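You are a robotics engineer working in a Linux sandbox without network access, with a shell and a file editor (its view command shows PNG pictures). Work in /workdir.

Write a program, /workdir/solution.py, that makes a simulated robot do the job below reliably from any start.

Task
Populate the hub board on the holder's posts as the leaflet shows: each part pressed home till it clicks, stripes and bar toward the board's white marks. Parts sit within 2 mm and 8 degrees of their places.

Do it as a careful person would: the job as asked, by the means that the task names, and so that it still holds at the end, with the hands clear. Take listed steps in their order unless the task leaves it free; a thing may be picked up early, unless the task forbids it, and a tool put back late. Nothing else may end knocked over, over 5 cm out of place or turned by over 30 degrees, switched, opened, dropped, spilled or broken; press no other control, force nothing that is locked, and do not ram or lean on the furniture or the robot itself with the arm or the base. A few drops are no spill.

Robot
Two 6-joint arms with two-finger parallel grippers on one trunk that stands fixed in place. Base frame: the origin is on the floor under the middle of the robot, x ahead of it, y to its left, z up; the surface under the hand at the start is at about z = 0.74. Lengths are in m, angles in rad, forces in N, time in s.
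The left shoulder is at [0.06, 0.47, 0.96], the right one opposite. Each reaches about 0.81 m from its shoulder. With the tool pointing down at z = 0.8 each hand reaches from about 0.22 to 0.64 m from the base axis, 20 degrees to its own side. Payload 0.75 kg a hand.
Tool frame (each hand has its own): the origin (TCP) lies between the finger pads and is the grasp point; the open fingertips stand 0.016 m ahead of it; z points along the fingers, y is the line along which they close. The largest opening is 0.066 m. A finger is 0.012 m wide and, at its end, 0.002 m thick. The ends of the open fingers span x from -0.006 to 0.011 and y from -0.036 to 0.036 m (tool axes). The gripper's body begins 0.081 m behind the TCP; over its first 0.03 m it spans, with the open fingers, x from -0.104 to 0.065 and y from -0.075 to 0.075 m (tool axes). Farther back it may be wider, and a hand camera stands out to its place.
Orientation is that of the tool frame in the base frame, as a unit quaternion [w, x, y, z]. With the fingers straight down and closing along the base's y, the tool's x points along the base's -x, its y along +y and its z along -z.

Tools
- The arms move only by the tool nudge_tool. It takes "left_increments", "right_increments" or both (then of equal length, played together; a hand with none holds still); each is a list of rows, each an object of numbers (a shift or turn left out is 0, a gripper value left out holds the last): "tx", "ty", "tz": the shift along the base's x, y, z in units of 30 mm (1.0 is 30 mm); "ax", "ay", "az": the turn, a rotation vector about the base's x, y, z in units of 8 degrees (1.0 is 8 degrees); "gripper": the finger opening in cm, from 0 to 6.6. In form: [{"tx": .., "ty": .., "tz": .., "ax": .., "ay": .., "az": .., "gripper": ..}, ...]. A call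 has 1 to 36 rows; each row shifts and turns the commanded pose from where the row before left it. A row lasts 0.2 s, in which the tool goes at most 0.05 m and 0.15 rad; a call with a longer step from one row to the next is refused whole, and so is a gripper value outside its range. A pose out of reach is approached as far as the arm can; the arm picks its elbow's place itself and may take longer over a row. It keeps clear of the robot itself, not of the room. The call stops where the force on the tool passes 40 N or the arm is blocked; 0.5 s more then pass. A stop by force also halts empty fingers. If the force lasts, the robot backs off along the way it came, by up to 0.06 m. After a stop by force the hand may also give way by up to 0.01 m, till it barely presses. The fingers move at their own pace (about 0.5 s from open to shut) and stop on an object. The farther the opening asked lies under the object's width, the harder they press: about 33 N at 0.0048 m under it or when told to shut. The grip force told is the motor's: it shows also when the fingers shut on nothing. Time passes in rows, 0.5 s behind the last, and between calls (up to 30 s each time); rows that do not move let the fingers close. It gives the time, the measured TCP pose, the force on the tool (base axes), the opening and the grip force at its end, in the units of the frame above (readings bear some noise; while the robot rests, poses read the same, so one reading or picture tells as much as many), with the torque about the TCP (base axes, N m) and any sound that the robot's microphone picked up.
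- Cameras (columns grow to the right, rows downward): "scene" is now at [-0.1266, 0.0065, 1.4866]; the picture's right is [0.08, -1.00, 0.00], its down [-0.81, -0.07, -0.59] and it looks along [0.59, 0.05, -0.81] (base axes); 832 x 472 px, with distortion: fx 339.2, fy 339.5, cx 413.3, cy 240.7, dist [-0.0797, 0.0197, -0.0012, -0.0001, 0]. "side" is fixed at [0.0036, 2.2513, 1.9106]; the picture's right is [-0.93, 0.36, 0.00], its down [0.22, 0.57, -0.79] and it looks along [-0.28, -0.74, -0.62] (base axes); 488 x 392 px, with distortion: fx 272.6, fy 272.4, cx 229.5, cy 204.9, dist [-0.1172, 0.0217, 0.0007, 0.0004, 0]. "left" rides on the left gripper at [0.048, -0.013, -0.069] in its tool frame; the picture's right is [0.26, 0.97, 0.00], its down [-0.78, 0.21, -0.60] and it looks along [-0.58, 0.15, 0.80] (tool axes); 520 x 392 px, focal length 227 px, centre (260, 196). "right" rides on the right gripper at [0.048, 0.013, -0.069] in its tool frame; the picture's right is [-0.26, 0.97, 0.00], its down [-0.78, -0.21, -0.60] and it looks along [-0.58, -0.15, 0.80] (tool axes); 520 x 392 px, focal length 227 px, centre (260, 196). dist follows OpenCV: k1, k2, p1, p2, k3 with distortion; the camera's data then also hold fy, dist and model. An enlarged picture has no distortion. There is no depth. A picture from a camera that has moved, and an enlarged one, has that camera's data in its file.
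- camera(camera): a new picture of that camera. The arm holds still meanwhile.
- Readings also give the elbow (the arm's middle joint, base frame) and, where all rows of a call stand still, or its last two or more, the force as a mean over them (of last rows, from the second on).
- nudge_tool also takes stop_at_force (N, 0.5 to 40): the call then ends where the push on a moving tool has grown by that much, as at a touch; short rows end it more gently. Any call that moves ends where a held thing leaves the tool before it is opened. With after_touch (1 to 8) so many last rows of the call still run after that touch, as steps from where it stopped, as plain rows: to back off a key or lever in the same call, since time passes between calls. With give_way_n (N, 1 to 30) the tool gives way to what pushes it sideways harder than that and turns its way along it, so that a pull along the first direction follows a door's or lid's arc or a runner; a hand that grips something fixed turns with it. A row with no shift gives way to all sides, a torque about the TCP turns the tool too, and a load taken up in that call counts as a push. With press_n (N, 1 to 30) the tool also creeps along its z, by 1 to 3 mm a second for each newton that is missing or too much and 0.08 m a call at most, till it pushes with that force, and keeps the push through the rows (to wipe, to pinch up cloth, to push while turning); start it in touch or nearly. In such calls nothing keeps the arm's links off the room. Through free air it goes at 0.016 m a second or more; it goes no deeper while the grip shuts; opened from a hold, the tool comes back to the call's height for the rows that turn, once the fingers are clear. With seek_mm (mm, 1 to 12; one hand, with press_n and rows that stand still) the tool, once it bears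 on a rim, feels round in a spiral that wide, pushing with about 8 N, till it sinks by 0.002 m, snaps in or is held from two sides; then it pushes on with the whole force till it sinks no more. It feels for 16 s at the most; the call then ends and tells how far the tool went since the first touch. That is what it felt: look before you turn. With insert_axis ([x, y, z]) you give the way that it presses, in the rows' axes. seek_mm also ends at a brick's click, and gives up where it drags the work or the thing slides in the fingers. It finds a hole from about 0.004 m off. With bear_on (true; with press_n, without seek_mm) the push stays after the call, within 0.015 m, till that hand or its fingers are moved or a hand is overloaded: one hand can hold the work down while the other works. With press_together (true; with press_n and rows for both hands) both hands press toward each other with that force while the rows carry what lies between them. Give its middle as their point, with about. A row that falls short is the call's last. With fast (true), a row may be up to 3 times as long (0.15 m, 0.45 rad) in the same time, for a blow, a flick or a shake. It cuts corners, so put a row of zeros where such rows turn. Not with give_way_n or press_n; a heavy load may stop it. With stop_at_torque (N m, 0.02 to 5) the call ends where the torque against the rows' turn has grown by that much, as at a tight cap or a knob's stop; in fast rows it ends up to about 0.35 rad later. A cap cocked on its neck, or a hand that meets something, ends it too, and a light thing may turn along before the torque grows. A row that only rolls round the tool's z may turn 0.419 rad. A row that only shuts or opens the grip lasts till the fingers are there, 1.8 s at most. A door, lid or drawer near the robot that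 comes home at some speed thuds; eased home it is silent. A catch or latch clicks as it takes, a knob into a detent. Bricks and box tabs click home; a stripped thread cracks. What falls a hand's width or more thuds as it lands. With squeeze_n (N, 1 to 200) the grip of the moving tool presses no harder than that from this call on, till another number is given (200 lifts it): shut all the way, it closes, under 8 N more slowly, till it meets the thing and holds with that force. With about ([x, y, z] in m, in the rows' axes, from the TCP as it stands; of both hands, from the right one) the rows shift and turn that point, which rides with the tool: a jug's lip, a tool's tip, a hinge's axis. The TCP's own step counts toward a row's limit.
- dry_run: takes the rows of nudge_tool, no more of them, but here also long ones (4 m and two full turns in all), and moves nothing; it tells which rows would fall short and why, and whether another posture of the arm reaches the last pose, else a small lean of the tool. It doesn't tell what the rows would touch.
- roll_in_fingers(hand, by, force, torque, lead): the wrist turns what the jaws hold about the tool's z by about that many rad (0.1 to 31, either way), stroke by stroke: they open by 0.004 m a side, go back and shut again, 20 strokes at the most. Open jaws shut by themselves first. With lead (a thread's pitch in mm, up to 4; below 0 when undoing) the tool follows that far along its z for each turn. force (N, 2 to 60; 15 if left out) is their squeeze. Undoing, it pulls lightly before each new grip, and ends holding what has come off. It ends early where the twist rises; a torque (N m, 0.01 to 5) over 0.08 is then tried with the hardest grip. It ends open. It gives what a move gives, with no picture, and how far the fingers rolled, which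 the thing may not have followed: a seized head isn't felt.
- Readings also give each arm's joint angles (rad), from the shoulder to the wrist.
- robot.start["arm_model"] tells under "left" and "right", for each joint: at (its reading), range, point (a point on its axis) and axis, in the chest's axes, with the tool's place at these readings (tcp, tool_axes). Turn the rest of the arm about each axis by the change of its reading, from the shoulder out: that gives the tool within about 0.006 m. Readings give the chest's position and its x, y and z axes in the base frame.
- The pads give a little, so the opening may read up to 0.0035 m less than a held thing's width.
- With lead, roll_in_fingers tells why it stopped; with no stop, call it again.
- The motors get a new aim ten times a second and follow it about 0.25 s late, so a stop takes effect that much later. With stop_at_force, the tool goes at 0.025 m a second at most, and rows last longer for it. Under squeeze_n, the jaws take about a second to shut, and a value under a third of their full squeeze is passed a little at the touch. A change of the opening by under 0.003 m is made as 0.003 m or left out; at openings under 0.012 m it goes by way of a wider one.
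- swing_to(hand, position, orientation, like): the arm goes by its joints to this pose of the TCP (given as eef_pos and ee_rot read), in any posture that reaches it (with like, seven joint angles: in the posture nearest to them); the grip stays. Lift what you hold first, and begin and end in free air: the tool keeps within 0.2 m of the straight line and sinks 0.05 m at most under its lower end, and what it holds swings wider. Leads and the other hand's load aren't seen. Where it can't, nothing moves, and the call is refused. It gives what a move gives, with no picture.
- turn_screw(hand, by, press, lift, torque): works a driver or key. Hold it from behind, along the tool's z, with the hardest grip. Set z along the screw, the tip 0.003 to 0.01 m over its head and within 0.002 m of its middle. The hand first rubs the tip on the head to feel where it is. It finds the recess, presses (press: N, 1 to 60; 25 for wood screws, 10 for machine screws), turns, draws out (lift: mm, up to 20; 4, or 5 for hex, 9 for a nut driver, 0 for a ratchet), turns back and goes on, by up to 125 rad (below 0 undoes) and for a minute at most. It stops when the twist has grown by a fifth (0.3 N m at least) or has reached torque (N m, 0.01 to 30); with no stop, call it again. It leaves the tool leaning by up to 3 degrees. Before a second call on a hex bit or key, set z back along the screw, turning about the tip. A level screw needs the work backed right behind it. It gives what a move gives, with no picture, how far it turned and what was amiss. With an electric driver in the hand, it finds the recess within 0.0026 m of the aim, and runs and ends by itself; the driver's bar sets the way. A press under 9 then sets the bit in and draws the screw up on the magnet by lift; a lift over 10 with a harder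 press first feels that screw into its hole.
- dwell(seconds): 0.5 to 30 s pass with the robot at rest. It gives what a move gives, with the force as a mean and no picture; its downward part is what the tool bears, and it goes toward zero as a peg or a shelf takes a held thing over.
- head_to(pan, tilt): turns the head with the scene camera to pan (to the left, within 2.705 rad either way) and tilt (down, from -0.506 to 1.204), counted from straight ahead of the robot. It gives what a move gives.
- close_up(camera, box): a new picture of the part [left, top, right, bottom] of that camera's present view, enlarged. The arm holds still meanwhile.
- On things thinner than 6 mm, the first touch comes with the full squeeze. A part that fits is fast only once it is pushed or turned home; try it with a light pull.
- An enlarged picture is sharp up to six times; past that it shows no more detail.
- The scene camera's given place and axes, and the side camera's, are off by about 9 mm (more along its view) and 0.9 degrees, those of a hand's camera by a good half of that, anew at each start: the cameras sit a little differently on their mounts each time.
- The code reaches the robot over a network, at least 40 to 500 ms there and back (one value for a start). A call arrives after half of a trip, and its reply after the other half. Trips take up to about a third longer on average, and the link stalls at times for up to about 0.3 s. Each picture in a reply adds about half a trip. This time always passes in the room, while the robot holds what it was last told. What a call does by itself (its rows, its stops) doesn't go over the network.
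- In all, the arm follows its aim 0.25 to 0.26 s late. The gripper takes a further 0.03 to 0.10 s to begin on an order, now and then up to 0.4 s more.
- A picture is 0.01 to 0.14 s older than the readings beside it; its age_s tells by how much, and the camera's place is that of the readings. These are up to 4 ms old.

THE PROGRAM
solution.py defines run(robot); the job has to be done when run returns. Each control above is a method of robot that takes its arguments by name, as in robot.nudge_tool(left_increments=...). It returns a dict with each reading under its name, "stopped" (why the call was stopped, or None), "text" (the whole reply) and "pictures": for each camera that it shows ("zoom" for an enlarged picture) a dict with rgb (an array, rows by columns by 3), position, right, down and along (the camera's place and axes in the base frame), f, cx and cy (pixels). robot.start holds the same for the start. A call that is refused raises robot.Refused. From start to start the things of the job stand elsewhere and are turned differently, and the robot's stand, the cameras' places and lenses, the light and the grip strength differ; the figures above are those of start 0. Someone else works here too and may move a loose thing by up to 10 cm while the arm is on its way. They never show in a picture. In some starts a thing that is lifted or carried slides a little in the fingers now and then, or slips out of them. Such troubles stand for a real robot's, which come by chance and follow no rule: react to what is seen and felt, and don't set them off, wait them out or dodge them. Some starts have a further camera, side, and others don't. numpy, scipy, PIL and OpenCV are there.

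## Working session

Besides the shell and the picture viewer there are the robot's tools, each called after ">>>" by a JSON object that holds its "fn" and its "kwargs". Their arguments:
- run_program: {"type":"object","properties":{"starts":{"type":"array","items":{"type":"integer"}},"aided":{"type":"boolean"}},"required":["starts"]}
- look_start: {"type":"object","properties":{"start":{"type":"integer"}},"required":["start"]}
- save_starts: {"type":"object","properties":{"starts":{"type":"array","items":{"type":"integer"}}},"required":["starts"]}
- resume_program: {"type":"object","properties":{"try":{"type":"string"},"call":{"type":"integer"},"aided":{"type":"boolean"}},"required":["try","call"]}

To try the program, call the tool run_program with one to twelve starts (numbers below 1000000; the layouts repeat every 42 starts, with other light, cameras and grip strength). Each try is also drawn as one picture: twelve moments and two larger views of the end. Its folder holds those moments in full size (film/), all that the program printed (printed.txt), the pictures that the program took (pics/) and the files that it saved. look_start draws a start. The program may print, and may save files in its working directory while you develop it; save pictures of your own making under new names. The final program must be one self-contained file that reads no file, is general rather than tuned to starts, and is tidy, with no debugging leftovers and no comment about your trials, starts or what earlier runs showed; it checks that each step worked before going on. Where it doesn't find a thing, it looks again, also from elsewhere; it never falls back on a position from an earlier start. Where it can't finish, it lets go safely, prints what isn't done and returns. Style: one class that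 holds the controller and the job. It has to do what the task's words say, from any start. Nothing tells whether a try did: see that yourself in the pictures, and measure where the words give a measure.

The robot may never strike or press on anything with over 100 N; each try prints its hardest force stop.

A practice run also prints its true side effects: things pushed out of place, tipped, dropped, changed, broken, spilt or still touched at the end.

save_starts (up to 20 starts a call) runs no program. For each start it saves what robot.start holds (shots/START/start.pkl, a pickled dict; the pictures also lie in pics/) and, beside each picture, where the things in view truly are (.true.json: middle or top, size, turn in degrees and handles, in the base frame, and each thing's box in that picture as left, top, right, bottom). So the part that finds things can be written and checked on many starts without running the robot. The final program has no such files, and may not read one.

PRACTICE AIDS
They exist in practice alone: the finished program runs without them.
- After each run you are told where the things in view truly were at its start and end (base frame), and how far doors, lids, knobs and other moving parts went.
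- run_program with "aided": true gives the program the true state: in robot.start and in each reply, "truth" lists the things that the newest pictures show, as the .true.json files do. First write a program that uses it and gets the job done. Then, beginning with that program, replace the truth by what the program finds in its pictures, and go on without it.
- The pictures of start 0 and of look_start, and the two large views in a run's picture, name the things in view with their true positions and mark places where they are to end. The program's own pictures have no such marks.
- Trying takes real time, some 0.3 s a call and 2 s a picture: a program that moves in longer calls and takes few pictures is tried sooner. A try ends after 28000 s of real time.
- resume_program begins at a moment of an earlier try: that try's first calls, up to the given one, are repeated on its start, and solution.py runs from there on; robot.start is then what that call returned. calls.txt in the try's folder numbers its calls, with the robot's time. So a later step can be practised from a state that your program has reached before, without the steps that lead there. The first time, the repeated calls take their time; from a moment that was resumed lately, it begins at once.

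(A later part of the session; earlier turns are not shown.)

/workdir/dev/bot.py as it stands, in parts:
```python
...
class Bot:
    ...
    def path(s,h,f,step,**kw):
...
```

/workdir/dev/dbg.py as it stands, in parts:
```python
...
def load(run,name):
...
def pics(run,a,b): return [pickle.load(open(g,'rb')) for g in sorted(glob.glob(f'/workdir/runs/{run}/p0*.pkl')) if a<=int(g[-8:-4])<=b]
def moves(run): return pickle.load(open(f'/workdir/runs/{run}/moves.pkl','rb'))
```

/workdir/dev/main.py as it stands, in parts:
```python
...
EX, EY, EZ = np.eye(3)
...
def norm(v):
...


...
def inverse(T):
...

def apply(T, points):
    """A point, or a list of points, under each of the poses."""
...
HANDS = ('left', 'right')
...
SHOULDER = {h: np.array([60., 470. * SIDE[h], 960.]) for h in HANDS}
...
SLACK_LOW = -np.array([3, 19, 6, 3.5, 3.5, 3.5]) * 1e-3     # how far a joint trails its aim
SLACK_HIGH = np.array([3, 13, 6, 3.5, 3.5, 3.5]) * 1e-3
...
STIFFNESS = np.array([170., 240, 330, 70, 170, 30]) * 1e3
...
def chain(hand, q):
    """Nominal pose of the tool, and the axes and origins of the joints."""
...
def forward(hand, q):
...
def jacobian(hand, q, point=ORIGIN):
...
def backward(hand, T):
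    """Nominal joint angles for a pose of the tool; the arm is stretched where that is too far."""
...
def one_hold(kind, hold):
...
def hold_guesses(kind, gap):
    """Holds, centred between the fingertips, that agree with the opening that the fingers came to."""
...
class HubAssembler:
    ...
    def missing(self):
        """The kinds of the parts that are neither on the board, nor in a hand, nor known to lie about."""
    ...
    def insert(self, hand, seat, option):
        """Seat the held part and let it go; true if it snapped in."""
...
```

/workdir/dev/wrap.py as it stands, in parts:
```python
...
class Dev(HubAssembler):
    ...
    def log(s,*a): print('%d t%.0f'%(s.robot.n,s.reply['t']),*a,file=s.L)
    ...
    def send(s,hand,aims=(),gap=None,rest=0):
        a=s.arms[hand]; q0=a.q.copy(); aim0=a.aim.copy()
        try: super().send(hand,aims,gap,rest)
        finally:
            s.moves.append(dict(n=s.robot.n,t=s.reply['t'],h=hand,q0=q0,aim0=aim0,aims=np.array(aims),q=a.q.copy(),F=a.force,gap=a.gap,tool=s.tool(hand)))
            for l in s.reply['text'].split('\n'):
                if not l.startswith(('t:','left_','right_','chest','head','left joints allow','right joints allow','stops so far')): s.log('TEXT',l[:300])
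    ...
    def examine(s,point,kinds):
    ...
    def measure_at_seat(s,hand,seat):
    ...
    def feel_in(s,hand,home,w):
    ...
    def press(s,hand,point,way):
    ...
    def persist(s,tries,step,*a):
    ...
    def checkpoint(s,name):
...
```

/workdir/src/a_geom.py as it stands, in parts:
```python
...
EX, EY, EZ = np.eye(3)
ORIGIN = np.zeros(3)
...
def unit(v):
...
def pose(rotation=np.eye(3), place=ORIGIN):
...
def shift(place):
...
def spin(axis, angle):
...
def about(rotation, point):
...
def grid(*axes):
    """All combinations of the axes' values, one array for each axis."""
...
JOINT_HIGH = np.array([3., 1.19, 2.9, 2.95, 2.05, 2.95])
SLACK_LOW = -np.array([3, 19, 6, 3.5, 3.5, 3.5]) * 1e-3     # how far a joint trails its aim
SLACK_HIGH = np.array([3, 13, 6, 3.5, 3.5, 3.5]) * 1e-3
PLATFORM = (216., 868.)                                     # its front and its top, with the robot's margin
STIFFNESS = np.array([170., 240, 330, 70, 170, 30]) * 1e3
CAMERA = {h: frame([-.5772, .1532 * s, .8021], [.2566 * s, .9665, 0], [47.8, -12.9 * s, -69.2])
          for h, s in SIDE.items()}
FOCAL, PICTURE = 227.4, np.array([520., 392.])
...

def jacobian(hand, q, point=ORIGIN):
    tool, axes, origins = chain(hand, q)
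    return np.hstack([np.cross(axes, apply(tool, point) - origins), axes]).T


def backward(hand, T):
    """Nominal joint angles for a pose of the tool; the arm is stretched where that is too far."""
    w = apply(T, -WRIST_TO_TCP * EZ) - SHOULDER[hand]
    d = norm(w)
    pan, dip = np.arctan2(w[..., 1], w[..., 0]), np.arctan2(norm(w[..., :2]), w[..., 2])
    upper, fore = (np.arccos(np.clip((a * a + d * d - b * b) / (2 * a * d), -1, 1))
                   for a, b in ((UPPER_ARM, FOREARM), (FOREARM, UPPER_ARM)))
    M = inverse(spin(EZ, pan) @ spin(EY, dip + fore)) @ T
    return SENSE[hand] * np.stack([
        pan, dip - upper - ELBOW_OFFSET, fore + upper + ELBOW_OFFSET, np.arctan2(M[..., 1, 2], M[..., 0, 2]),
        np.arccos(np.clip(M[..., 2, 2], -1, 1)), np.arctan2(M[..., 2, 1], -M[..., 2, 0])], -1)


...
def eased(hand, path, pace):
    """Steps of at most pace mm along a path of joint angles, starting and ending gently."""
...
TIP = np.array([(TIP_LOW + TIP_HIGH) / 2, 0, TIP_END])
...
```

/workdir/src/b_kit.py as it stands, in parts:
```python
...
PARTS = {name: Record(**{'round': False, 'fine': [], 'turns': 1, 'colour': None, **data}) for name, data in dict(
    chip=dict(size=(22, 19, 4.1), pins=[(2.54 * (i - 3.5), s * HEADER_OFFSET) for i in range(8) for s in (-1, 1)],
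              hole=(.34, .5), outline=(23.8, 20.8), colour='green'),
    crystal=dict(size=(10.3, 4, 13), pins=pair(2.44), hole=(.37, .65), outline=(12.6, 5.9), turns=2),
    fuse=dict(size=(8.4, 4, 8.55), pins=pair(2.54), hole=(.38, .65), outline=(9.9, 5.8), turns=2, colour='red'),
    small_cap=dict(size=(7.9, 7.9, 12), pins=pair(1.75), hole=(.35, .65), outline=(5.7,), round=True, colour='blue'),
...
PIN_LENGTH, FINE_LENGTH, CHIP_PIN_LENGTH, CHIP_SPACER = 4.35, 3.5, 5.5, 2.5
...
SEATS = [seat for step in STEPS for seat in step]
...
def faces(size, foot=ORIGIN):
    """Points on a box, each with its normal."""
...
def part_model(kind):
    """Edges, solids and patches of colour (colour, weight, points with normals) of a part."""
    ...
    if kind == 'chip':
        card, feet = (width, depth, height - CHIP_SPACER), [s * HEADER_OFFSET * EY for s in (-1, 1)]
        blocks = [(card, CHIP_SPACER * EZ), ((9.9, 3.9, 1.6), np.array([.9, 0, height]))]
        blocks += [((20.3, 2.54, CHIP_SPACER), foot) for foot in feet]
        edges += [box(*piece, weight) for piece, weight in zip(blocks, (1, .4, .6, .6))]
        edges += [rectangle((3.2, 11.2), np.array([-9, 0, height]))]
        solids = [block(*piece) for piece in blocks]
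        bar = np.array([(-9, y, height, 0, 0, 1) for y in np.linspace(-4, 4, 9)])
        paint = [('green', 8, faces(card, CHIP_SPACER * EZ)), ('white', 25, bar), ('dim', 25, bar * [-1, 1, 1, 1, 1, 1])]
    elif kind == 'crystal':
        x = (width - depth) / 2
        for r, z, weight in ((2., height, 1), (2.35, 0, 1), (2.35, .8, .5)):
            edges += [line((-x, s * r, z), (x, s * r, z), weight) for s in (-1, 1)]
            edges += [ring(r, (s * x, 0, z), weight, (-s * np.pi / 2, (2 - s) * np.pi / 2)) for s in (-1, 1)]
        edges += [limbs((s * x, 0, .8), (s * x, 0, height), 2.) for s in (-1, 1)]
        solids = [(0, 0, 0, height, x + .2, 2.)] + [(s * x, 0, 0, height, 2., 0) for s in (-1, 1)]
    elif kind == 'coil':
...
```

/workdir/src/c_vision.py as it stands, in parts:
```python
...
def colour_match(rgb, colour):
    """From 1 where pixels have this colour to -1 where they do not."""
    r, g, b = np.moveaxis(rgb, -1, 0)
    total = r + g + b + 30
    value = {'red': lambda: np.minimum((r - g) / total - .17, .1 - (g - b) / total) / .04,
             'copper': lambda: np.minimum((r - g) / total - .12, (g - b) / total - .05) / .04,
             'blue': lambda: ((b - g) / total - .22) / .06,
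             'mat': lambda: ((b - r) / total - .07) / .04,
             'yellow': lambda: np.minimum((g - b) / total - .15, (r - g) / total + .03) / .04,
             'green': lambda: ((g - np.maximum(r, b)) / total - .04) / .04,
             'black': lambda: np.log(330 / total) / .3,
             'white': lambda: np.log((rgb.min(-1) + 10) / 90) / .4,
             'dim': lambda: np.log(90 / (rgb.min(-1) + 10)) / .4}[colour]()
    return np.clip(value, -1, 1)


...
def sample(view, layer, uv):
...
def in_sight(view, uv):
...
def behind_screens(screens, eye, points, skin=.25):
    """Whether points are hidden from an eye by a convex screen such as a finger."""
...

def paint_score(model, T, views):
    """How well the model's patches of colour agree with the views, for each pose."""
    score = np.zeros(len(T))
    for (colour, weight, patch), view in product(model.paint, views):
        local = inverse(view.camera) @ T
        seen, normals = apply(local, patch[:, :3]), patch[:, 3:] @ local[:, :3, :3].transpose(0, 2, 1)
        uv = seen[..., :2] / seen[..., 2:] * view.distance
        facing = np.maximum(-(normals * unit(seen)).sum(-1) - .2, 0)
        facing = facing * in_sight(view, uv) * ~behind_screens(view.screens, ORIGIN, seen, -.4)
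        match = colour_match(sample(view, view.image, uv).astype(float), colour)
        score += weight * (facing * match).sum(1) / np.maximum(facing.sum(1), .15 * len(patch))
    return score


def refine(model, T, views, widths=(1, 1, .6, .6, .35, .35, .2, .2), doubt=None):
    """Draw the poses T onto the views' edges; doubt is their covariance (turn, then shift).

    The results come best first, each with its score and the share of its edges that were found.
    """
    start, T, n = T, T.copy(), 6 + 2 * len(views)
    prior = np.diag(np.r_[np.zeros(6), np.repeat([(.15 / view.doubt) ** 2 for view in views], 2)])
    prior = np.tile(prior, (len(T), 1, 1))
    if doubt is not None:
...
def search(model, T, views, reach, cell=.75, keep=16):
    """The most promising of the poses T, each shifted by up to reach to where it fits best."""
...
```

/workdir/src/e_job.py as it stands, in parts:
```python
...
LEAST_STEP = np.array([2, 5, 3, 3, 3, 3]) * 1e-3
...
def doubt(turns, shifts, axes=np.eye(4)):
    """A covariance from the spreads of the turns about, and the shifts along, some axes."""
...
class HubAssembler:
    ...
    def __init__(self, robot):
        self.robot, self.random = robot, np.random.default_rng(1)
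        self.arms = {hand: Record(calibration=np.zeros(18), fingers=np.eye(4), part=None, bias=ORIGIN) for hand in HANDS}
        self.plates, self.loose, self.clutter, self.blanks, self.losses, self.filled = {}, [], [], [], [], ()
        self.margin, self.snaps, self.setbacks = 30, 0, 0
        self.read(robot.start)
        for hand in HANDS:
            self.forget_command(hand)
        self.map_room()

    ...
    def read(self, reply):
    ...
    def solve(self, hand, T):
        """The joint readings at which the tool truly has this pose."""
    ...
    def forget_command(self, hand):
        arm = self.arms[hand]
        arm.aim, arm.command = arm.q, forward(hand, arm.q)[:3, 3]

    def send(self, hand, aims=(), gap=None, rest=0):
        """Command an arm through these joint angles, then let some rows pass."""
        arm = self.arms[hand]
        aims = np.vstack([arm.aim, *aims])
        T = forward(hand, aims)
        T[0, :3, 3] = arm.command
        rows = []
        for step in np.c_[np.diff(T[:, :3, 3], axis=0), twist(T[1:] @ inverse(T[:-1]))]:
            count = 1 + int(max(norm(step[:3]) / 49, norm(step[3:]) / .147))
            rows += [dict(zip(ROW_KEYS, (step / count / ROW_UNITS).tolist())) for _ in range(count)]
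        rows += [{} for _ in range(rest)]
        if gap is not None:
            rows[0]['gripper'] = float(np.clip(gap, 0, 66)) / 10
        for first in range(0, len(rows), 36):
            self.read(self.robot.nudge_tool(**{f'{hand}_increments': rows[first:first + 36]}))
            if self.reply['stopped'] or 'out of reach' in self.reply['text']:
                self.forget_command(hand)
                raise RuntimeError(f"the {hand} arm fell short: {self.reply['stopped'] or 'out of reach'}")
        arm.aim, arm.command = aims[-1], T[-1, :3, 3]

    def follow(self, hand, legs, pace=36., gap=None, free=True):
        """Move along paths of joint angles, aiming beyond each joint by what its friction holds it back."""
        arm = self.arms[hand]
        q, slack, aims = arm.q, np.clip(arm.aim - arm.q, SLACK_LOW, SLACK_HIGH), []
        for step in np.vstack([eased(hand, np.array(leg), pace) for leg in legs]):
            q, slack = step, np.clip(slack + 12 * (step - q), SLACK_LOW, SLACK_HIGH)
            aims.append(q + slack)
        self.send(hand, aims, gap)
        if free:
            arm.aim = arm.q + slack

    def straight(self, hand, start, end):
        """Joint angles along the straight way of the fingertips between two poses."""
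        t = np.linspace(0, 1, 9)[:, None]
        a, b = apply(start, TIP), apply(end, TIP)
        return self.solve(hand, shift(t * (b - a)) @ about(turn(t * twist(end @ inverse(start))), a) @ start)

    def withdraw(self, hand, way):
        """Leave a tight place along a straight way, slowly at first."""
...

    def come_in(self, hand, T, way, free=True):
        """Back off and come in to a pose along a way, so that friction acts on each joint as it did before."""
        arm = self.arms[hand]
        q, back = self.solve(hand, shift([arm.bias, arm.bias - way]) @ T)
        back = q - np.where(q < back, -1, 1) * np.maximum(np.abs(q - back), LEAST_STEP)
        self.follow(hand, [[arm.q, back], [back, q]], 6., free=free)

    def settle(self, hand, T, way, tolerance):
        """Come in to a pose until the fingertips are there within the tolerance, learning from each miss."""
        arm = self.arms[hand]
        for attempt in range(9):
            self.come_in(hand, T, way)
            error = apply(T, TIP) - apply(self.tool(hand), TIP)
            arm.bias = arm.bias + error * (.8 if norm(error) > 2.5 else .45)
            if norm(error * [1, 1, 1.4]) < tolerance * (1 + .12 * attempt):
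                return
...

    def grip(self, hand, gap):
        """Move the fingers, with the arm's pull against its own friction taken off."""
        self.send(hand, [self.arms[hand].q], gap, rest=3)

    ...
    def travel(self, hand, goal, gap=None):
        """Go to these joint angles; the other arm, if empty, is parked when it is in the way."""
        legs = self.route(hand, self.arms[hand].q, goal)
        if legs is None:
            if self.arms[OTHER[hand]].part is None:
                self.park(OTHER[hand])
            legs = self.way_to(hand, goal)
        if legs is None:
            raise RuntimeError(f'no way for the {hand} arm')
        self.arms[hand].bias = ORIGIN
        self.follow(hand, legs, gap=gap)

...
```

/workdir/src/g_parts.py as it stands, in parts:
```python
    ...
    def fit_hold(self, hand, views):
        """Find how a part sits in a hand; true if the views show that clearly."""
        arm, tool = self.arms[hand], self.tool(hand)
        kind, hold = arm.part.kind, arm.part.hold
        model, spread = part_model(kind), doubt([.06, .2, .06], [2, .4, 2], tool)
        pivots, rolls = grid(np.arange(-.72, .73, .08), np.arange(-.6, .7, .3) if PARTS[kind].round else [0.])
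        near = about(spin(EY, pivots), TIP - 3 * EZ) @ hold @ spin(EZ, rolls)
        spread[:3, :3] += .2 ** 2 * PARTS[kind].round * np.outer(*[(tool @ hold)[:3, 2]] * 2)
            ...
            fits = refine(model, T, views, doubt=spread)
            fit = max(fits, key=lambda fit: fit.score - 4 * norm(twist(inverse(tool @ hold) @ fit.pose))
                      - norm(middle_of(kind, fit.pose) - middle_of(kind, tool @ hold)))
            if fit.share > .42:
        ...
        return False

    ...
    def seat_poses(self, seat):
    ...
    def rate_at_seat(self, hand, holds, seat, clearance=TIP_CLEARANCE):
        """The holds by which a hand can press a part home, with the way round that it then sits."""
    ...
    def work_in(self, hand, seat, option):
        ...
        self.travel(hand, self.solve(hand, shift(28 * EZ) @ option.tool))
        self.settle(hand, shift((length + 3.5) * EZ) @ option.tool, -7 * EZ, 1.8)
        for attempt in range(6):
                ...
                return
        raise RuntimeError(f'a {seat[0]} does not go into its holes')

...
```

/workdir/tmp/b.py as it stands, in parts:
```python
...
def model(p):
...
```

View /workdir/tmp/m.png

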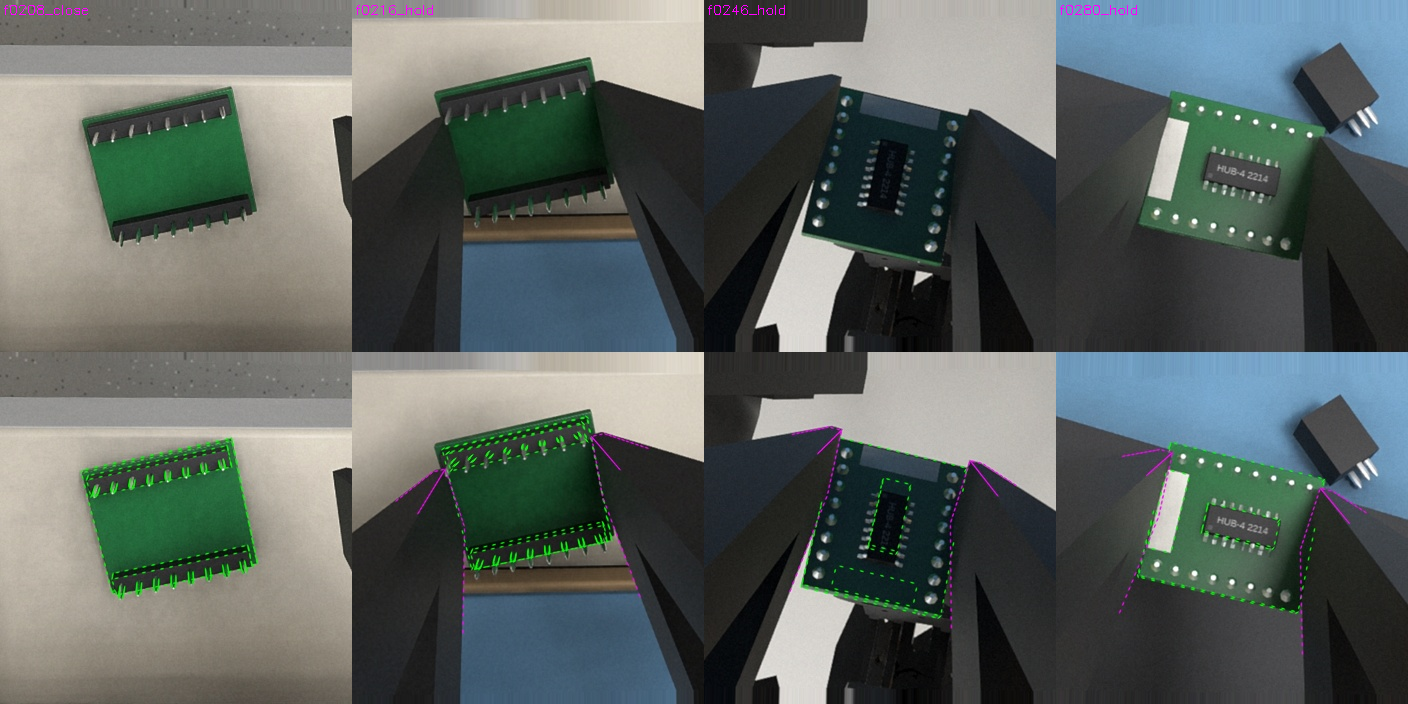

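```bash
cd /workdir; cat > tmp/a.py <<'E'
import sys; sys.path.insert(0,'/workdir/dev')
from dbg import *
M=moves('037_start0')+moves('038_start0'); R={}
np.set_printoptions(precision=0,suppress=True,linewidth=200,formatter={'float':lambda x:'%4.0f'%x})
for m in M:
    h=m['h']
    if h not in R: R[h]=forward(h,m['aim0'])
    if len(m['aims']):
        R[h]=forward(h,m['aims'][-1])@inverse(forward(h,m['aim0']))@R[h]; R[h][:3,3]=forward(h,m['aims'][-1])[:3,3]
    qc=backward(h,R[h])
    if m['n']>=int(sys.argv[1]) and m['n']<=int(sys.argv[2]): print(m['n'],h[0],len(m['aims']),'cmd-q',(qc-m['q'])*1e3,'aim-q',(m['aims'][-1]-m['q'])*1e3,'dq',(m['q']-m['q0'])*1e3,'q',m['q']*100)
E
python tmp/a.py 207 300
```

```text
207 r 31 cmd-q [  -3   37  -18   -2    1   -3] aim-q [  -8   11   25   17  -64  -23] dq [  26 -119  577  277   68 2765] q [  94   45  191   12   95   66]
209 r 4 cmd-q [  -4   32  -13   -4   -6   -3] aim-q [  -5   30  -10    1  -11  -11] dq [ -11   17   42   21  -96  -22] q [  93   46  195   14   85   64]
210 r 8 cmd-q [   2   34  -16   -7   -2   -4] aim-q [  -1   35  -18   -1    2   -8] dq [   2   13    9    4  -31   -7] q [  94   48  196   15   82   64]
211 r 8 cmd-q [   3   33  -18  -10   -4    7] aim-q [  -1   33  -17   -0   -5    4] dq [  -4   19  -17   -1    7  -15] q [  93   50  194   15   83   62]
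212 r 8 cmd-q [   0   34  -19   -5   -0    1] aim-q [  -4   36  -22    7    6  -13] dq [   2    1   -4   -8   -6   17] q [  93   50  194   14   82   64]
213 r 8 cmd-q [   1   33  -28   -6   -4    5] aim-q [  -1   33  -28    1   -4   -4] dq [  -3   34   -6   10  -20  -16] q [  93   53  193   15   80   62]
214 r 1 cmd-q [   2   11  -19   -7    2    9] aim-q [  -2   13  -22    1    6   -4] dq [   2  -13   22   -1   -6    4] q [  93   52  196   15   79   63]
215 r 8 cmd-q [   1    7  -24   -6    2    4] aim-q [  -2    9  -26    2    6   -8] dq [  -0 -123   15  -18   97   31] q [  93   39  197   13   89   66]
217 r 23 cmd-q [   4   13  -10   21  -28  -29] aim-q [   2   17  -14   20  -19  -25] dq [-279  293 -127 1344   47 -2658] q [  66   69  184  147   94 -200]
218 r 1 cmd-q [   5  -11    1   19  -25  -24] aim-q [  -1   -0  -18   -8   -0   17] dq [   1    0   18    8    0  -17] q [  66   69  186  148   94 -202]
219 l 17 cmd-q [   9    7  -11   13  -20  -16] aim-q [   4   12  -11   32   -5  -36] dq [ 371  952 -436 1435 -555 -2131] q [  82   61  181  141   69 -169]
220 l 5 cmd-q [   8    7   -7   26  -21  -26] aim-q [   4   12  -23  -12   -4   24] dq [  46   82  -68   79  -33  -61] q [  87   69  174  148   66 -175]
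221 l 1 cmd-q [   5   -5   -1    2  -14   -7] aim-q [  -0    0  -19  -47    4   49] dq [   0   -0   19   47   -4  -49] q [  87   69  176  153   66 -180]
224 l 8 cmd-q [   4  -24    7   10  -19   -9] aim-q [  -0  -18  -11  -37   -1   44] dq [ -62 -104  116  -16   43  -34] q [  80   59  187  151   70 -183]
225 r 1 cmd-q [   6  -10    3   17  -25  -21] aim-q [  -0    0  -16  -10   -1   21] dq [   0   -0   16   10    1  -21] q [  66   68  188  149   94 -204]
226 r 7 cmd-q [   5  -18    9   20  -26  -25] aim-q [  -1   -6   -9   -4    0   14] dq [  -0  -93   29  -47   10   72] q [  66   59  191  145   95 -197]
227 l 17 cmd-q [  -2    3   14   -7  -14    7] aim-q [ -18   -0   17   13  -19   -6] dq [-362 -928  366 -1528  540 2263] q [  44  -35  224   -2  124   44]
228 r 16 cmd-q [  -3   22  -32  -33    8   16] aim-q [  -7   29  -23   20   34  -24] dq [ 124   45  -77  404 -341 1295] q [  78   63  183  185   61  -67]
229 r 1 cmd-q [  -3    3  -20  -37    6   18] aim-q [  -0    1  -16  -24   -0   24] dq [   0   -1   16   24    0  -24] q [  78   63  185  187   61  -70]
230 l 24 cmd-q [   2    4   -0   23  -11  -35] aim-q [  -1   12   -9   21    4  -35] dq [ 112 1136 -524 1538  -59 -2866] q [  55   79  172  152  118 -243]
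231 l 5 cmd-q [   5    3   -3   19  -17  -27] aim-q [   3   10  -23  -10   -3   23] dq [  65   44  -38   80  -41  -50] q [  62   83  168  160  114 -248]
232 l 1 cmd-q [   3   -8   13   22  -13  -30] aim-q [   0   -1   -4   -2   -1   13] dq [  -0    1    4    2    1  -13] q [  62   84  168  160  114 -249]
235 l 4 cmd-q [   7    2   -3   11  -18  -17] aim-q [   5    9  -21  -12   -4   27] dq [  21    9  -23   -5  -15    5] q [  64   85  166  159  113 -248]
236 l 7 cmd-q [   5    4   -3   23  -15  -22] aim-q [   2   11  -20   -0   -2   19] dq [  15    7  -14    4  -11   11] q [  65   85  164  160  112 -247]
237 l 9 cmd-q [   7   -0    3   23  -19  -22] aim-q [   4    6  -16   -6   -8   24] dq [  -2    2  -16   -2    5   12] q [  65   85  163  160  112 -246]
238 l 8 cmd-q [   7    1    0   25  -21  -25] aim-q [   4    9  -20   -2   -6   20] dq [   0   -5    5   -4   -3    5] q [  65   85  163  159  112 -246]
239 l 8 cmd-q [   6    2   -1   26  -15  -24] aim-q [   3   11  -23   -4    1   26] dq [  23   16  -21   16  -21    0] q [  68   87  161  161  110 -246]
240 l 9 cmd-q [   8   -1    6   28  -20  -29] aim-q [   6    4  -15   -5   -9   21] dq [  -2    5   -9   -0    9    7] q [  67   87  160  161  111 -245]
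241 l 9 cmd-q [   8    2   -3   23  -16  -24] aim-q [   4   10  -25   -8   -2   28] dq [   2   -6   12    5   -8   -8] q [  68   86  161  161  110 -246]
242 l 9 cmd-q [   8    1    1   28  -15  -24] aim-q [   5    7  -17   -1   -5   27] dq [  -0    2   -9   -8    3    3] q [  67   87  160  161  110 -245]
243 l 1 cmd-q [   1   -5   15   24  -11  -36] aim-q [  -1   -0   -4   -7   -2   11] dq [   1    0    4    7    2  -11] q [  68   87  161  161  111 -247]
244 r 1 cmd-q [  -5    2  -15  -28    6   10] aim-q [  -2    0  -11  -14    0   16] dq [   2   -0   11   14   -0  -16] q [  79   63  187  189   60  -72]
245 r 11 cmd-q [ -10   -1  -13  -24   13    4] aim-q [  -7   -4   -9  -12    7   11] dq [ -86 -174  178  -78   50   10] q [  70   45  204  181   65  -71]
247 l 35 cmd-q [  -7    8  -13   36   -2  -36] aim-q [  -4   -7   21   54  -38  -35] dq [ -39  137 -615 -775 -224 4137] q [  64  101   99   84   88  166]
248 l 7 cmd-q [  -8   10  -19   34    6  -35] aim-q [  -3   14  -45  -25   21   37] dq [  -2   16   61  103  -77 -108] q [  63  102  105   94   81  156]
249 l 11 cmd-q [  -9    9  -17   35    4  -38] aim-q [  -4   13  -41  -21   18   32] dq [   2    1  -33  -26   19   38] q [  64  102  102   91   83  159]
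250 l 9 cmd-q [  -9   11  -17   33   10  -31] aim-q [  -3   15  -42  -23   24   40] dq [  -1   -2   -1   -0   -5   -5] q [  64  102  102   91   82  159]
251 l 1 cmd-q [  -6    2   -6   29   10  -32] aim-q [   1    1  -19  -22   13   26] dq [  -1   -1   19   22  -13  -26] q [  63  102  104   93   81  156]
252 r 11 cmd-q [  -1   14  -25   -3  -12    1] aim-q [  -1   15  -20   21   -7   -9] dq [-124  323 -420   94  -22 -1002] q [  58   77  163  190   63 -171]
255 l 1 cmd-q [  -4    4   -2   19    9  -33] aim-q [   2    2  -15  -31   10   26] dq [  -2   -2   15   31  -10  -26] q [  63  102  105   97   80  153]
256 r 1 cmd-q [   5   -3   -7   11  -11  -17] aim-q [   0   -0  -15  -14   -1   15] dq [  -0    0   15   14    1  -15] q [  57   77  164  192   64 -172]
257 r 11 cmd-q [   1  -20   -1    6  -18  -13] aim-q [  -3  -16   -9  -17   -9   17] dq [ -84 -154  212  -19   79  -61] q [  49   61  185  190   71 -178]
258 l 7 cmd-q [  -3  -23  -11   18   16  -20] aim-q [   3  -23  -25  -32   19   39] dq [   0  -54   40  -13   10   25] q [  63   96  109   95   81  156]
260 l 48 cmd-q [   1   11    4  -50  -12   48] aim-q [  -7    1    2  -18  -34   31] dq [ 535 -329  726 -2265   65 -2561] q [ 117   63  182 -131   87 -100]
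261 l 9 cmd-q [  -1   12   -0  -52   -8   54] aim-q [  -2   14  -23   10   -0  -11] dq [  -8   46   18  -73  -48  109] q [ 116   68  184 -138   82  -90]
262 l 9 cmd-q [  -3   10   -0  -48  -11   46] aim-q [  -4   13  -25   16   -2  -28] dq [   3    3  -14    7    6   -2] q [ 116   68  182 -138   83  -90]
263 l 8 cmd-q [  -2   11    0  -49  -10   53] aim-q [  -2   14  -24   13    1  -13] dq [  -2   17   -6   -8   -7    3] q [ 116   70  182 -139   82  -89]
264 l 1 cmd-q [   0   -3   12  -54   -7   58] aim-q [  -0    0  -12    8    2  -15] dq [   0   -0   12   -8   -2   15] q [ 116   70  183 -139   82  -88]
265 l 8 cmd-q [   4  -15   10  -39    1   42] aim-q [   4  -11  -15   19   14  -27] dq [  -0  -99   33   54   12  -78] q [ 116   60  186 -134   83  -96]
266 l 19 cmd-q [   6   12    9  -59  -19   60] aim-q [  -7    7   11   -7  -36   -7] dq [-142 -121  -14  746 -270  607] q [ 102   48  185  -59   56  -35]
268 l 15 cmd-q [   3   -3    5   -1  -32   -7] aim-q [   2   19  -32   -6   13    0] dq [-457  320 -512 1202  728 -1004] q [  56   80  134   61  129 -136]
270 l 32 cmd-q [  -7   19   -7   26   11  -33] aim-q [   3    5   24   81  -39  -61] dq [  73 -283  578  433 -683 2667] q [  64   52  191  104   61  131]
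272 l 4 cmd-q [  -5   19   -4   42   10  -54] aim-q [   3   16  -10   -2   -1    4] dq [   3   30   32  144  -50 -136] q [  64   55  194  118   56  117]
273 l 7 cmd-q [  -7   18  -14   31    9  -41] aim-q [   0   15  -26  -35    1   42] dq [  -4   19    3   60   -7  -70] q [  64   57  195  124   55  110]
274 l 8 cmd-q [ -12   21  -19   36   16  -44] aim-q [  -5   18  -27  -12    8   19] dq [   8   -2  -12  -38   -5   44] q [  64   57  194  120   55  115]
275 l 8 cmd-q [  -8   19  -19   31    9  -40] aim-q [   1   14  -27  -28   -4   32] dq [  -6    5   -4   10   14   -7] q [  64   57  193  121   56  114]
276 l 8 cmd-q [ -10   20  -20   31   15  -36] aim-q [  -3   17  -29  -24    6   35] dq [   4   29   -3   38  -18  -52] q [  64   60  193  125   54  109]
277 l 9 cmd-q [ -12   23  -22   31   19  -43] aim-q [  -3   18  -30  -24    6   24] dq [   1   -1   -0   -2    1   14] q [  64   60  193  125   54  110]
278 l 1 cmd-q [  -9    7   -6   22   19  -34] aim-q [   0    2  -12  -34    2   40] dq [  -0   -2   12   34   -2  -40] q [  64   60  194  129   54  106]
279 l 8 cmd-q [  -6   -8   -8   28   15  -34] aim-q [   4  -13  -17  -30    2   41] dq [   0 -106   25 -123   28  138] q [  64   49  197  116   57  120]
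281 r 16 cmd-q [   1    9   15  -14  -20    8] aim-q [ -14    6   17    6  -23   -5] dq [ -50 -950  377 -1904  529 2220] q [  44  -35  224   -1  125   43]
283 l 47 cmd-q [   2  -12   34  -25  -41   32] aim-q [  -3   -8   18    6  -31    8] dq [ 373  585 -1162 -1954  465 -3049] q [ 101  107   81  -79  103 -185]
284 l 7 cmd-q [  -2  -10   20  -36  -44   41] aim-q [  -2   20  -52    9   19  -25] dq [  -6    4   59  -18  -75   59] q [ 101  108   86  -81   96 -179]
285 l 11 cmd-q [  -2   -8   24  -27  -32   30] aim-q [  -2   30  -66   27   44  -48] dq [   1    5  -30   -0    7   -9] q [ 101  108   83  -81   96 -180]
286 l 10 cmd-q [  -2   -9   30  -33  -39   35] aim-q [  -2   22  -45   11   23  -28] dq [   1    7  -23   18   23  -21] q [ 101  109   81  -79   99 -182]
287 l 1 cmd-q [  -2  -20   38  -23  -40   30] aim-q [  -2   11  -40   32   27  -42] dq [   2  -11   40  -32  -27   42] q [ 101  108   85  -82   96 -178]
288 r 24 cmd-q [  -5   17  -10   40  -12  -36] aim-q [  -1   15  -15   19  -13  -14] dq [  34 1250 -1115  936 -162 2084] q [  47   89  113   93  108  252]
291 l 9 cmd-q [  -4   -6   19  -29  -36   28] aim-q [  -5   27  -62   26   32  -47] dq [   2   15  -22   -4   -1    7] q [ 101  109   83  -83   96 -177]
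292 l 1 cmd-q [  -2  -18   33  -24  -31   37] aim-q [  -3   11  -41   35   32  -39] dq [   3  -11   41  -35  -32   39] q [ 102  108   87  -86   93 -173]
295 l 9 cmd-q [  -5  -10   22  -32  -42   33] aim-q [  -5   22  -59   24   25  -41] dq [  -3   11  -35   36   35  -39] q [ 101  110   83  -83   96 -177]
296 l 1 cmd-q [  -1  -19   46  -31  -42   41] aim-q [  -2   10  -28   27   21  -34] dq [   2  -10   28  -27  -21   34] q [ 102  109   86  -85   94 -174]
297 r 1 cmd-q [ -10    8    5   48  -12  -47] aim-q [  -5   16  -29   -1   11   16] dq [  -6    0   25   22  -25  -48] q [  47   89  115   95  106  247]
300 l 9 cmd-q [  -4  -10   21  -34  -40   39] aim-q [  -4   22  -58   21   26  -36] dq [  -2    5  -21   27   24  -28] q [ 101  109   84  -83   96 -177]
```

```bash
cd /workdir; cat > tmp/sag.py <<'E'
import sys; sys.path.insert(0,'/workdir/dev')
from dbg import *
def grav(h,q):
    tool,axes,org=chain(h,q); pts=[(org[0]+org[2])/2,(org[2]+org[3])/2,apply(tool,[-10,0,-130.])]; m=[.8,.8,1.0]; first=[2,3,6]
    return np.array([sum(mm*np.cross(axes[i],p-org[i])[2]*-9.81e-3 for p,mm,f in zip(pts,m,first) if i<f) for i in range(6)])
for runs in (('037_start0','038_start0'),('036_start0',),('036_start7',),('036_start24',),('036_start31',)):
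  M=sum((moves(r) for r in runs),[])
  for h in HANDS:
    A=[];b=[];s=np.zeros(6)
    for m in M:
        if m['h']!=h: continue
        prev=m['aim0']
        for i,a in enumerate(m['aims']):
            s=np.clip(s+a-prev,SLACK_LOW,SLACK_HIGH) if i or len(m['aims'])==1 else s; prev=a
        if len(m['aims'])<4 or norm(m['F'])>20 or 290<m['n']: continue
        J=jacobian(h,m['q'])[:3]; e=forward(h,m['aims'][-1])[:3,3]-forward(h,m['q'])[:3,3]; g=grav(h,m['q']); sg=(s-(SLACK_LOW+SLACK_HIGH)/2)/((SLACK_HIGH-SLACK_LOW)/2)
        if norm(e)>40: continue
        A.append(np.c_[(J*sg)[:,:5],(J*g)[:,1:5],np.eye(3)*1e3]*1e-3); b.append(e)
    A=np.vstack(A); b=np.concatenate(b); x=np.linalg.lstsq(A,b,rcond=None)[0]; r=b-A@x
    x2=np.linalg.lstsq(A[:,:9],b,rcond=None)[0]
    print(runs[0],h[0],len(b)//3,'slack',x[:5].round(1),'g',x[5:9].round(1),'off',x[9:].round(1),'rms %.2f'%r.std(),'| no off',x2.round(1),'%.2f'%(b-A[:,:9]@x2).std())
print(grav('left',np.array([1.01,1.08,.85,-.82,.96,-1.78])))
E
python tmp/sag.py
```

```text
037_start0 l 111 slack [ 2.6 15.8  6.2  2.9  2.8] g [-2.9  0.5 14.4 -2.2] off [ 0.9 -1.2 -6.2] rms 0.98 | no off [  2.6  15.1   7.1   0.9   6.3  -1.1  -1.6 -14.    5.1] 1.61
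037_start0 r 51 slack [ 1.8 14.3  6.3  1.8  2. ] g [-2.5 -1.6 -5.2 -7.3] off [  0.8  -0.6 -10.2] rms 0.91 | no off [  1.4  11.8   9.7  -0.1   8.6   0.4  -3.  -15.3  20.1] 2.33
036_start0 l 33 slack [ 2.4 14.5  6.   3.6  2.5] g [-2.6 -1.1  1.7 -2.2] off [-0.8  0.1 -6.9] rms 0.74 | no off [ 1.7 14.5  6.9  3.1  6.2 -1.1 -1.5 10.   2.8] 1.44
036_start0 r 34 slack [ 2.  13.5  4.   0.1 -2.8] g [ -2.7  -3.  -16.7  -2.2] off [ -1.5  -1.9 -11.6] rms 2.06 | no off [ 2.2 11.4  5.9  1.5  2.2 -0.5 -2.3  2.4 -1.5] 2.96
036_start7 l 55 slack [ 1.6 15.8  6.4  0.7  3.8] g [-2.6 -0.8 -5.3 -9.5] off [ 1.8 -1.1 -5.7] rms 0.99 | no off [  1.2  15.3   7.5  -0.    5.8  -0.6  -3.6 -21.1   2.4] 1.49
036_start7 r 73 slack [ 2.6 14.1  7.   2.8  3.2] g [ -2.5  -1.5 -16.4   0.1] off [-1.1 -0.5 -7.9] rms 1.12 | no off [ 2.8 13.9  8.2  3.1  6.9 -0.8 -1.3 -8.4 18.9] 1.90
036_start24 l 31 slack [ 2.5 13.7  5.3  1.8  3.9] g [ -2.6  -1.  -20.3  -5.8] off [ 0.1  0.6 -8.5] rms 1.16 | no off [  2.6  13.3   7.   -0.1   7.5  -0.8  -1.4 -27.3   1.5] 2.24
036_start24 r 41 slack [ 3.2 16.   6.9  3.6  3. ] g [ -2.8  -1.5  -8.4 -10.9] off [-1.8  0.  -8.2] rms 0.83 | no off [ 2.8 15.2  8.1  4.2  6.2 -1.3 -1.5 12.8 -1.8] 1.90
036_start31 l 78 slack [ 2.3 13.8  5.7  2.5  1.9] g [ -2.6  -1.6 -10.5  -8.9] off [ 0.6 -1.1 -6.7] rms 1.10 | no off [  2.6  13.4   6.5   3.4   5.1  -0.5  -3.4 -18.1   4.5] 1.64
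036_start31 r 47 slack [ 1.5 16.4  5.  -1.2  5.1] g [ -2.7  -2.9 -26.  -16.9] off [ -1.3  -0.9 -10.5] rms 1.48 | no off [ 2.2 16.2  8.7  3.2 14.  -0.7 -3.  -9.7 -6.3] 2.20
[ 0.   10.36  4.05  0.33  0.04  0.01]
```

```bash
cd /workdir; cat > tmp/sag2.py <<'E'
import sys; sys.path.insert(0,'/workdir/dev')
from dbg import *
for com in (-200,-160,-120):
 AA=[];bb=[];k=0
 for runs in (('037_start0','038_start0'),('036_start0',),('036_start7',),('036_start24',),('036_start31',)):
  M=sum((moves(r) for r in runs),[])
  for h in HANDS:
    s=np.zeros(6)
    for m in M:
        if m['h']!=h: continue
        prev=m['aim0']
        for i,a in enumerate(m['aims']):
            s=np.clip(s+a-prev,SLACK_LOW,SLACK_HIGH) if i or len(m['aims'])==1 else s; prev=a
        if len(m['aims'])<4 or norm(m['F'])>20 or 290<m['n']: continue
        J=jacobian(h,m['q'])[:3]; e=forward(h,m['aims'][-1])[:3,3]-forward(h,m['q'])[:3,3]; g=jacobian(h,m['q'],com*EZ)[2]; sg=(s-(SLACK_LOW+SLACK_HIGH)/2)/((SLACK_HIGH-SLACK_LOW)/2)
        if norm(e)>40: continue
        O=np.zeros((3,30)); O[:,3*k:3*k+3]=np.eye(3); el=norm(chain(h,m['q'])[2][2,:2]-SHOULDER[h][:2])
        AA.append(np.c_[(J*sg)[:,:5]*1e-3,(J*g/STIFFNESS)[:,1:5],J[:,1]*el/STIFFNESS[1],O]); bb.append(e)
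    k+=1
 A=np.vstack(AA); b=np.concatenate(bb)
 for cols in (list(range(10)),[0,1,2,3,4,5,6],[0,1,2,3,4,5]):
    B=np.c_[A[:,cols],A[:,10:]]; x=least_squares(lambda x:B@x-b,np.zeros(B.shape[1]),jac=lambda x:B,loss='soft_l1').x; r=(b-B@x).reshape(-1,3); print(com,x[:len(cols)].round(1),'mad',np.median(np.abs(r),0)*1.48,'z0',x[len(cols)+2::3].round(0))
E
python tmp/sag2.py
```

```text
-200 [    2.3    14.8     6.3     2.5     2.9     7.1     6.9 -1078.3 -3541.2    -8.2] mad [0.86 0.76 1.28] z0 [ -8. -10.  -7.  -9.  -7.  -8.  -9.  -7.  -6.  -9.]
-200 [ 2.4 14.7  6.3  3.   2.9 11.8  3.9] mad [0.82 0.78 1.33] z0 [ -7. -10.  -7.  -9.  -7.  -8.  -9.  -7.  -6.  -9.]
-200 [ 2.5 14.8  6.2  2.7  3.1 12.6] mad [0.86 0.86 1.31] z0 [ -7. -10.  -7.  -9.  -7.  -8.  -9.  -7.  -6.  -9.]
-160 [ 2.3 14.6  6.2  2.2  2.8 10.1  6.1 10.4 23.3 -1.8] mad [0.84 0.75 1.21] z0 [ -8. -10.  -7.  -9.  -7.  -8.  -9.  -7.  -6.  -9.]
-160 [ 2.4 14.6  6.3  2.9  2.8 11.3  4.1] mad [0.8  0.78 1.22] z0 [ -7. -10.  -7.  -9.  -7.  -8.  -9.  -7.  -6.  -9.]
-160 [ 2.5 14.8  6.2  2.6  3.  12.2] mad [0.84 0.85 1.24] z0 [ -7. -10.  -7.  -9.  -7.  -8.  -9.  -7.  -6.  -9.]
-120 [ 2.4 14.5  6.2  2.1  2.8  9.   5.5  5.   8.5 -3.2] mad [0.8  0.73 1.21] z0 [ -8. -10.  -7.  -9.  -7.  -8.  -9.  -7.  -6.  -9.]
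-120 [ 2.4 14.5  6.3  2.9  2.8 10.9  3.7] mad [0.83 0.72 1.2 ] z0 [ -7. -10.  -7.  -9.  -6.  -8.  -8.  -7.  -6.  -8.]
-120 [ 2.6 14.7  6.2  2.6  3.  11.8] mad [0.83 0.83 1.19] z0 [ -7. -10.  -7.  -9.  -6.  -8.  -8.  -7.  -6.  -8.]
```

```bash
cd /workdir; python - <<'E'
p='src/a_geom.py'; s=open(p).read()
old=s[s.index("SLACK_LOW ="):s.index("PLATFORM =")]
s=s.replace(old,"SLACK = np.array([2.5, 14.7, 6.3, 2.9, 2.9, 3.]) * 1e-3     # how far friction holds a joint behind its aim\n")
s=s.replace("STIFFNESS = np.array([170., 240, 330, 70, 170, 30]) * 1e3\n","STIFFNESS = np.array([170., 240, 330, 70, 170, 30]) * 1e3\nSAG_LOAD = np.array([0, 11., 4, 5, 5, 0])                   # the weight at the hand that each joint gives way to\n")
old=s[s.index("def jacobian("):s.index("def backward(")]
new='''def jacobian(hand, q, point=ORIGIN):
    tool, axes, origins = chain(hand, q)
    return np.swapaxes(np.concatenate([np.cross(axes, apply(tool, point)[..., None, :] - origins), axes], -1), -1, -2)


def commanded(hand, aims):
    """The poses to command so that the soft joints, under the arm's weight, pull toward these angles."""
    return forward(hand, aims + SAG_LOAD * jacobian(hand, aims, -130 * EZ)[..., 2, :] / STIFFNESS)


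'''
s=s.replace(old,new)
open(p,'w').write(s)

p='src/e_job.py'; s=open(p).read()
s=s.replace("arm.aim, arm.command = arm.q, forward(hand, arm.q)[:3, 3]","arm.aim, arm.command, arm.bias = arm.q, commanded(hand, arm.q)[:3, 3], ORIGIN")
s=s.replace(", part=None, bias=ORIGIN)",", part=None)")
s=s.replace("        T = forward(hand, aims)\n        T[0, :3, 3] = arm.command","        T = shift(arm.bias) @ commanded(hand, aims)\n        T[0, :3, 3] = arm.command")
old=s[s.index("    def follow(self"):s.index("    def straight(")]
new='''    def follow(self, hand, legs, pace=36., gap=None, free=True):
        """Move along paths of joint angles, aiming beyond each joint by what its friction holds it back.

        A move that ends in free air teaches the arm's bias.
        """
        arm = self.arms[hand]
        q, slack, aims = arm.q, np.clip(arm.aim - arm.q, -SLACK, SLACK), []
        for step in np.vstack([eased(hand, np.array(leg), pace) for leg in legs]):
            q, slack = step, np.clip(slack + 12 * (step - q), -SLACK, SLACK)
            aims.append(q + slack)
        self.send(hand, aims, gap)
        if free:
            miss = forward(hand, q)[:3, 3] - forward(hand, arm.q)[:3, 3]
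            arm.aim, arm.bias = arm.q + slack, arm.bias + miss * np.interp(norm(miss), (1.2, 3.5, 8, 20), (.4, .8, .8, .3))

'''
s=s.replace(old,new)
old=s[s.index("    def come_in(self"):s.index("    def grip(self")]
new='''    def come_in(self, hand, T, way, free=True):
        """Back off and come in to a pose along a way, so that friction acts on each joint as it did before."""
        q, back = self.solve(hand, shift([ORIGIN, -way]) @ T)
        back = q - np.where(q < back, -1, 1) * np.maximum(np.abs(q - back), LEAST_STEP)
        self.follow(hand, [[self.arms[hand].q, back], [back, q]], 6., free=free)

    def settle(self, hand, T, way, tolerance):
        """Come in to a pose until the fingertips are there within the tolerance."""
        for attempt in range(9):
            self.come_in(hand, T, way)
            if norm((apply(T, TIP) - apply(self.tool(hand), TIP)) * [1, 1, 1.4]) < tolerance * (1 + .12 * attempt):
                return
        raise RuntimeError(f'the {hand} hand does not get to its place')

'''
s=s.replace(old,new).replace("        self.arms[hand].bias = ORIGIN\n","")
open(p,'w').write(s)

p='src/c_vision.py'; s=open(p).read()
old=s[s.index("def paint_score("):s.index("def refine(")]
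new='''def paint_score(model, T, views):
    """How well the model's patches of colour agree with the views; white and dim count against the first patch."""
    score = np.zeros(len(T))
    for view in views:
        local, base = inverse(view.camera) @ T, None
        for colour, weight, patch in model.paint:
            seen, normals = apply(local, patch[:, :3]), patch[:, 3:] @ local[:, :3, :3].transpose(0, 2, 1)
            uv = seen[..., :2] / seen[..., 2:] * view.distance
            facing = np.maximum(-(normals * unit(seen)).sum(-1) - .2, 0)
            facing = facing * in_sight(view, uv) * ~behind_screens(view.screens, ORIGIN, seen, -.4)
            rgb = sample(view, view.image, uv).astype(float)
            level = np.log(rgb.min(-1) + 10)
            if base is None:
                match, base = colour_match(rgb, colour), ((facing * level).sum(1) + 1.2) / (facing.sum(1) + .3)
            else:
                match = np.clip((level - base[:, None] - .45) / .3, -1, 1) * (1 if colour == 'white' else -1)
            score += weight * (facing * match).sum(1) / np.maximum(facing.sum(1), .15 * len(patch))
    return score


'''
s=s.replace(old,new)
s=s.replace("""             'black': lambda: np.log(330 / total) / .3,
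             'white': lambda: np.log((rgb.min(-1) + 10) / 90) / .4,
             'dim': lambda: np.log(90 / (rgb.min(-1) + 10)) / .4}[colour]()""","""             'black': lambda: np.log(330 / total) / .3}[colour]()""")
open(p,'w').write(s)

p='src/b_kit.py'; s=open(p).read()
s=s.replace("paint = [('green', 8, faces(card, CHIP_SPACER * EZ)), (","paint = [('green', 8, faces((width - 3, depth, card[2]), CHIP_SPACER * EZ)), (")
open(p,'w').write(s)

p='src/g_parts.py'; s=open(p).read()
old=s[s.index("        model, spread = part_model(kind)"):s.index("            fit = max(fits")]
new='''        model, spread = part_model(kind), doubt([.06, .2, .06], [1.5, .4, 1.5], tool)
        pivots, rolls = grid(np.arange(-.72, .73, .08), np.arange(-.6, .7, .3) if PARTS[kind].round else [0.])
        near = about(spin(EY, pivots), TIP - 3 * EZ) @ hold @ spin(EZ, rolls)
        spread[:3, :3] += .2 ** 2 * PARTS[kind].round * np.outer(*[(tool @ hold)[:3, 2]] * 2)
        for guesses, reach in ((near, 4), (hold_guesses(kind, arm.gap), 9)):
            T = np.concatenate([[tool @ hold], search(model, tool @ guesses, views, reach, keep=8)])
            fits = refine(model, np.concatenate([T, T[:3] @ spin(EZ, np.pi)]), views, doubt=spread)
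'''
s=s.replace(old,new)
old=s[s.index("        self.settle(hand, shift((length + 3.5) * EZ) @ option.tool"):s.index("        raise RuntimeError(f'a {seat[0]} does not go into its holes')")]
new='''        self.come_in(hand, shift((length + 5) * EZ) @ option.tool, -7 * EZ)
        for attempt in range(6):
            self.measure_at_seat(hand, seat)
            home = self.seat_poses(seat)[option.way_round]
            offset = inverse(home) @ self.tool(hand) @ arm.part.hold
            tips = apply(offset, -length * EZ)
            if tips[2] < -1.2 and norm(tips[:2]) < 1:
                return self.press(hand, arm.part.hold[:3, 3], offset[2, 3] + 1)
            if tips[2] < 0:
                self.withdraw(hand, 11 * EZ)
            if option.way_round not in self.rate_at_seat(hand, one_hold(seat[0], arm.part.hold), seat, -.3).way_round:
                break
            self.settle(hand, shift((length + 2.2) * EZ) @ home @ inverse(arm.part.hold), -8 * EZ, 1.1)
            self.feel_in(hand, home, .08 * attempt + .01)
            if self.snaps > snaps:
                return
'''
s=s.replace(old,new)
open(p,'w').write(s)
p='dev/wrap.py'; s=open(p).read()
s=s.replace("tool=s.tool(hand)))","tool=s.tool(hand),bias=a.bias))")
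open(p,'w').write(s)
E
./build.sh; grep -n "SLACK_" src/*
cat > solution.py <<'E'
import sys; sys.path.insert(0,'/workdir/dev')
from wrap import *
def run(robot):
    j=Dev(robot)
    try:
        j.persist(3,j.calibrate); j.persist(3,j.survey,set(PARTS),.17); j.log(j.missing())
        j.persist(9,j.mount_board)
        for seat in SEATS[:4]: j.persist(8,j.advance,seat)
    except Exception: j.log(traceback.format_exc()); j.checkpoint('err')
E
python tmp/a.py 0 0; cat > tmp/a.py <<'E'
import sys; sys.path.insert(0,'/workdir/dev')
from dbg import *
# re-examine saved survey pictures with current code
import re
for R in sys.argv[1:]:
    j=load(R,'survey'); L=[l for l in open(f'runs/{R}/log.txt') if ' examine ' in l and 'None' not in l]
    for l in L:
        if not re.search("'(small_cap|large_cap|chip)'",l): continue
        n=int(l.split()[0]); P=pics(R,n-4,n)[-2:]; it=iter(P+P); j.look=lambda *a,**k: next(it); r=j.examine(P[-1].point,list(PARTS)); print(r.kind,'%.2f %.0f'%(r.share,r.score),r.pose[2,:3],l.split('array')[2][:28])
E
python tmp/a.py 037_start0 036_start7
```

```text
large_cap 0.73 85 [ 0.98 -0.18  0.  ] ([ 0.98, -0.18,  0.  ])) lar
small_cap 0.75 63 [0.99 0.17 0.  ] ([0.99, 0.17, 0.  ])) small_
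chip 0.73 109 [ 0.  0. -1.] ([ 0.,  0., -1.])) chip:108/
small_cap 0.72 51 [1. 0. 0.] ([1., 0., 0.])) small_cap:51
small_cap 0.76 67 [ 0.99 -0.16 -0.  ] ([ 0.99, -0.16, -0.  ])) sma
small_cap 0.73 57 [ 0.99 -0.16  0.  ] ([ 0.99, -0.16,  0.  ])) sma
small_cap 0.77 67 [0.99 0.17 0.  ] ([0.99, 0.17, 0.  ])) small_
small_cap 0.71 56 [ 0.98 -0.17 -0.  ] ([ 0.98, -0.17, -0.  ])) sma
small_cap 0.79 64 [ 0.99 -0.17  0.  ] ([ 0.99, -0.15,  0.  ])) sma
large_cap 0.79 98 [ 0.98 -0.18  0.  ] ([ 0.98, -0.18,  0.  ])) lar
chip 0.79 146 [-0. -0.  1.] ([-0.,  0.,  1.])) chip:115/
small_cap 0.74 55 [ 1.   -0.03 -0.  ] ([ 1.  , -0.03, -0.  ])) sma
```

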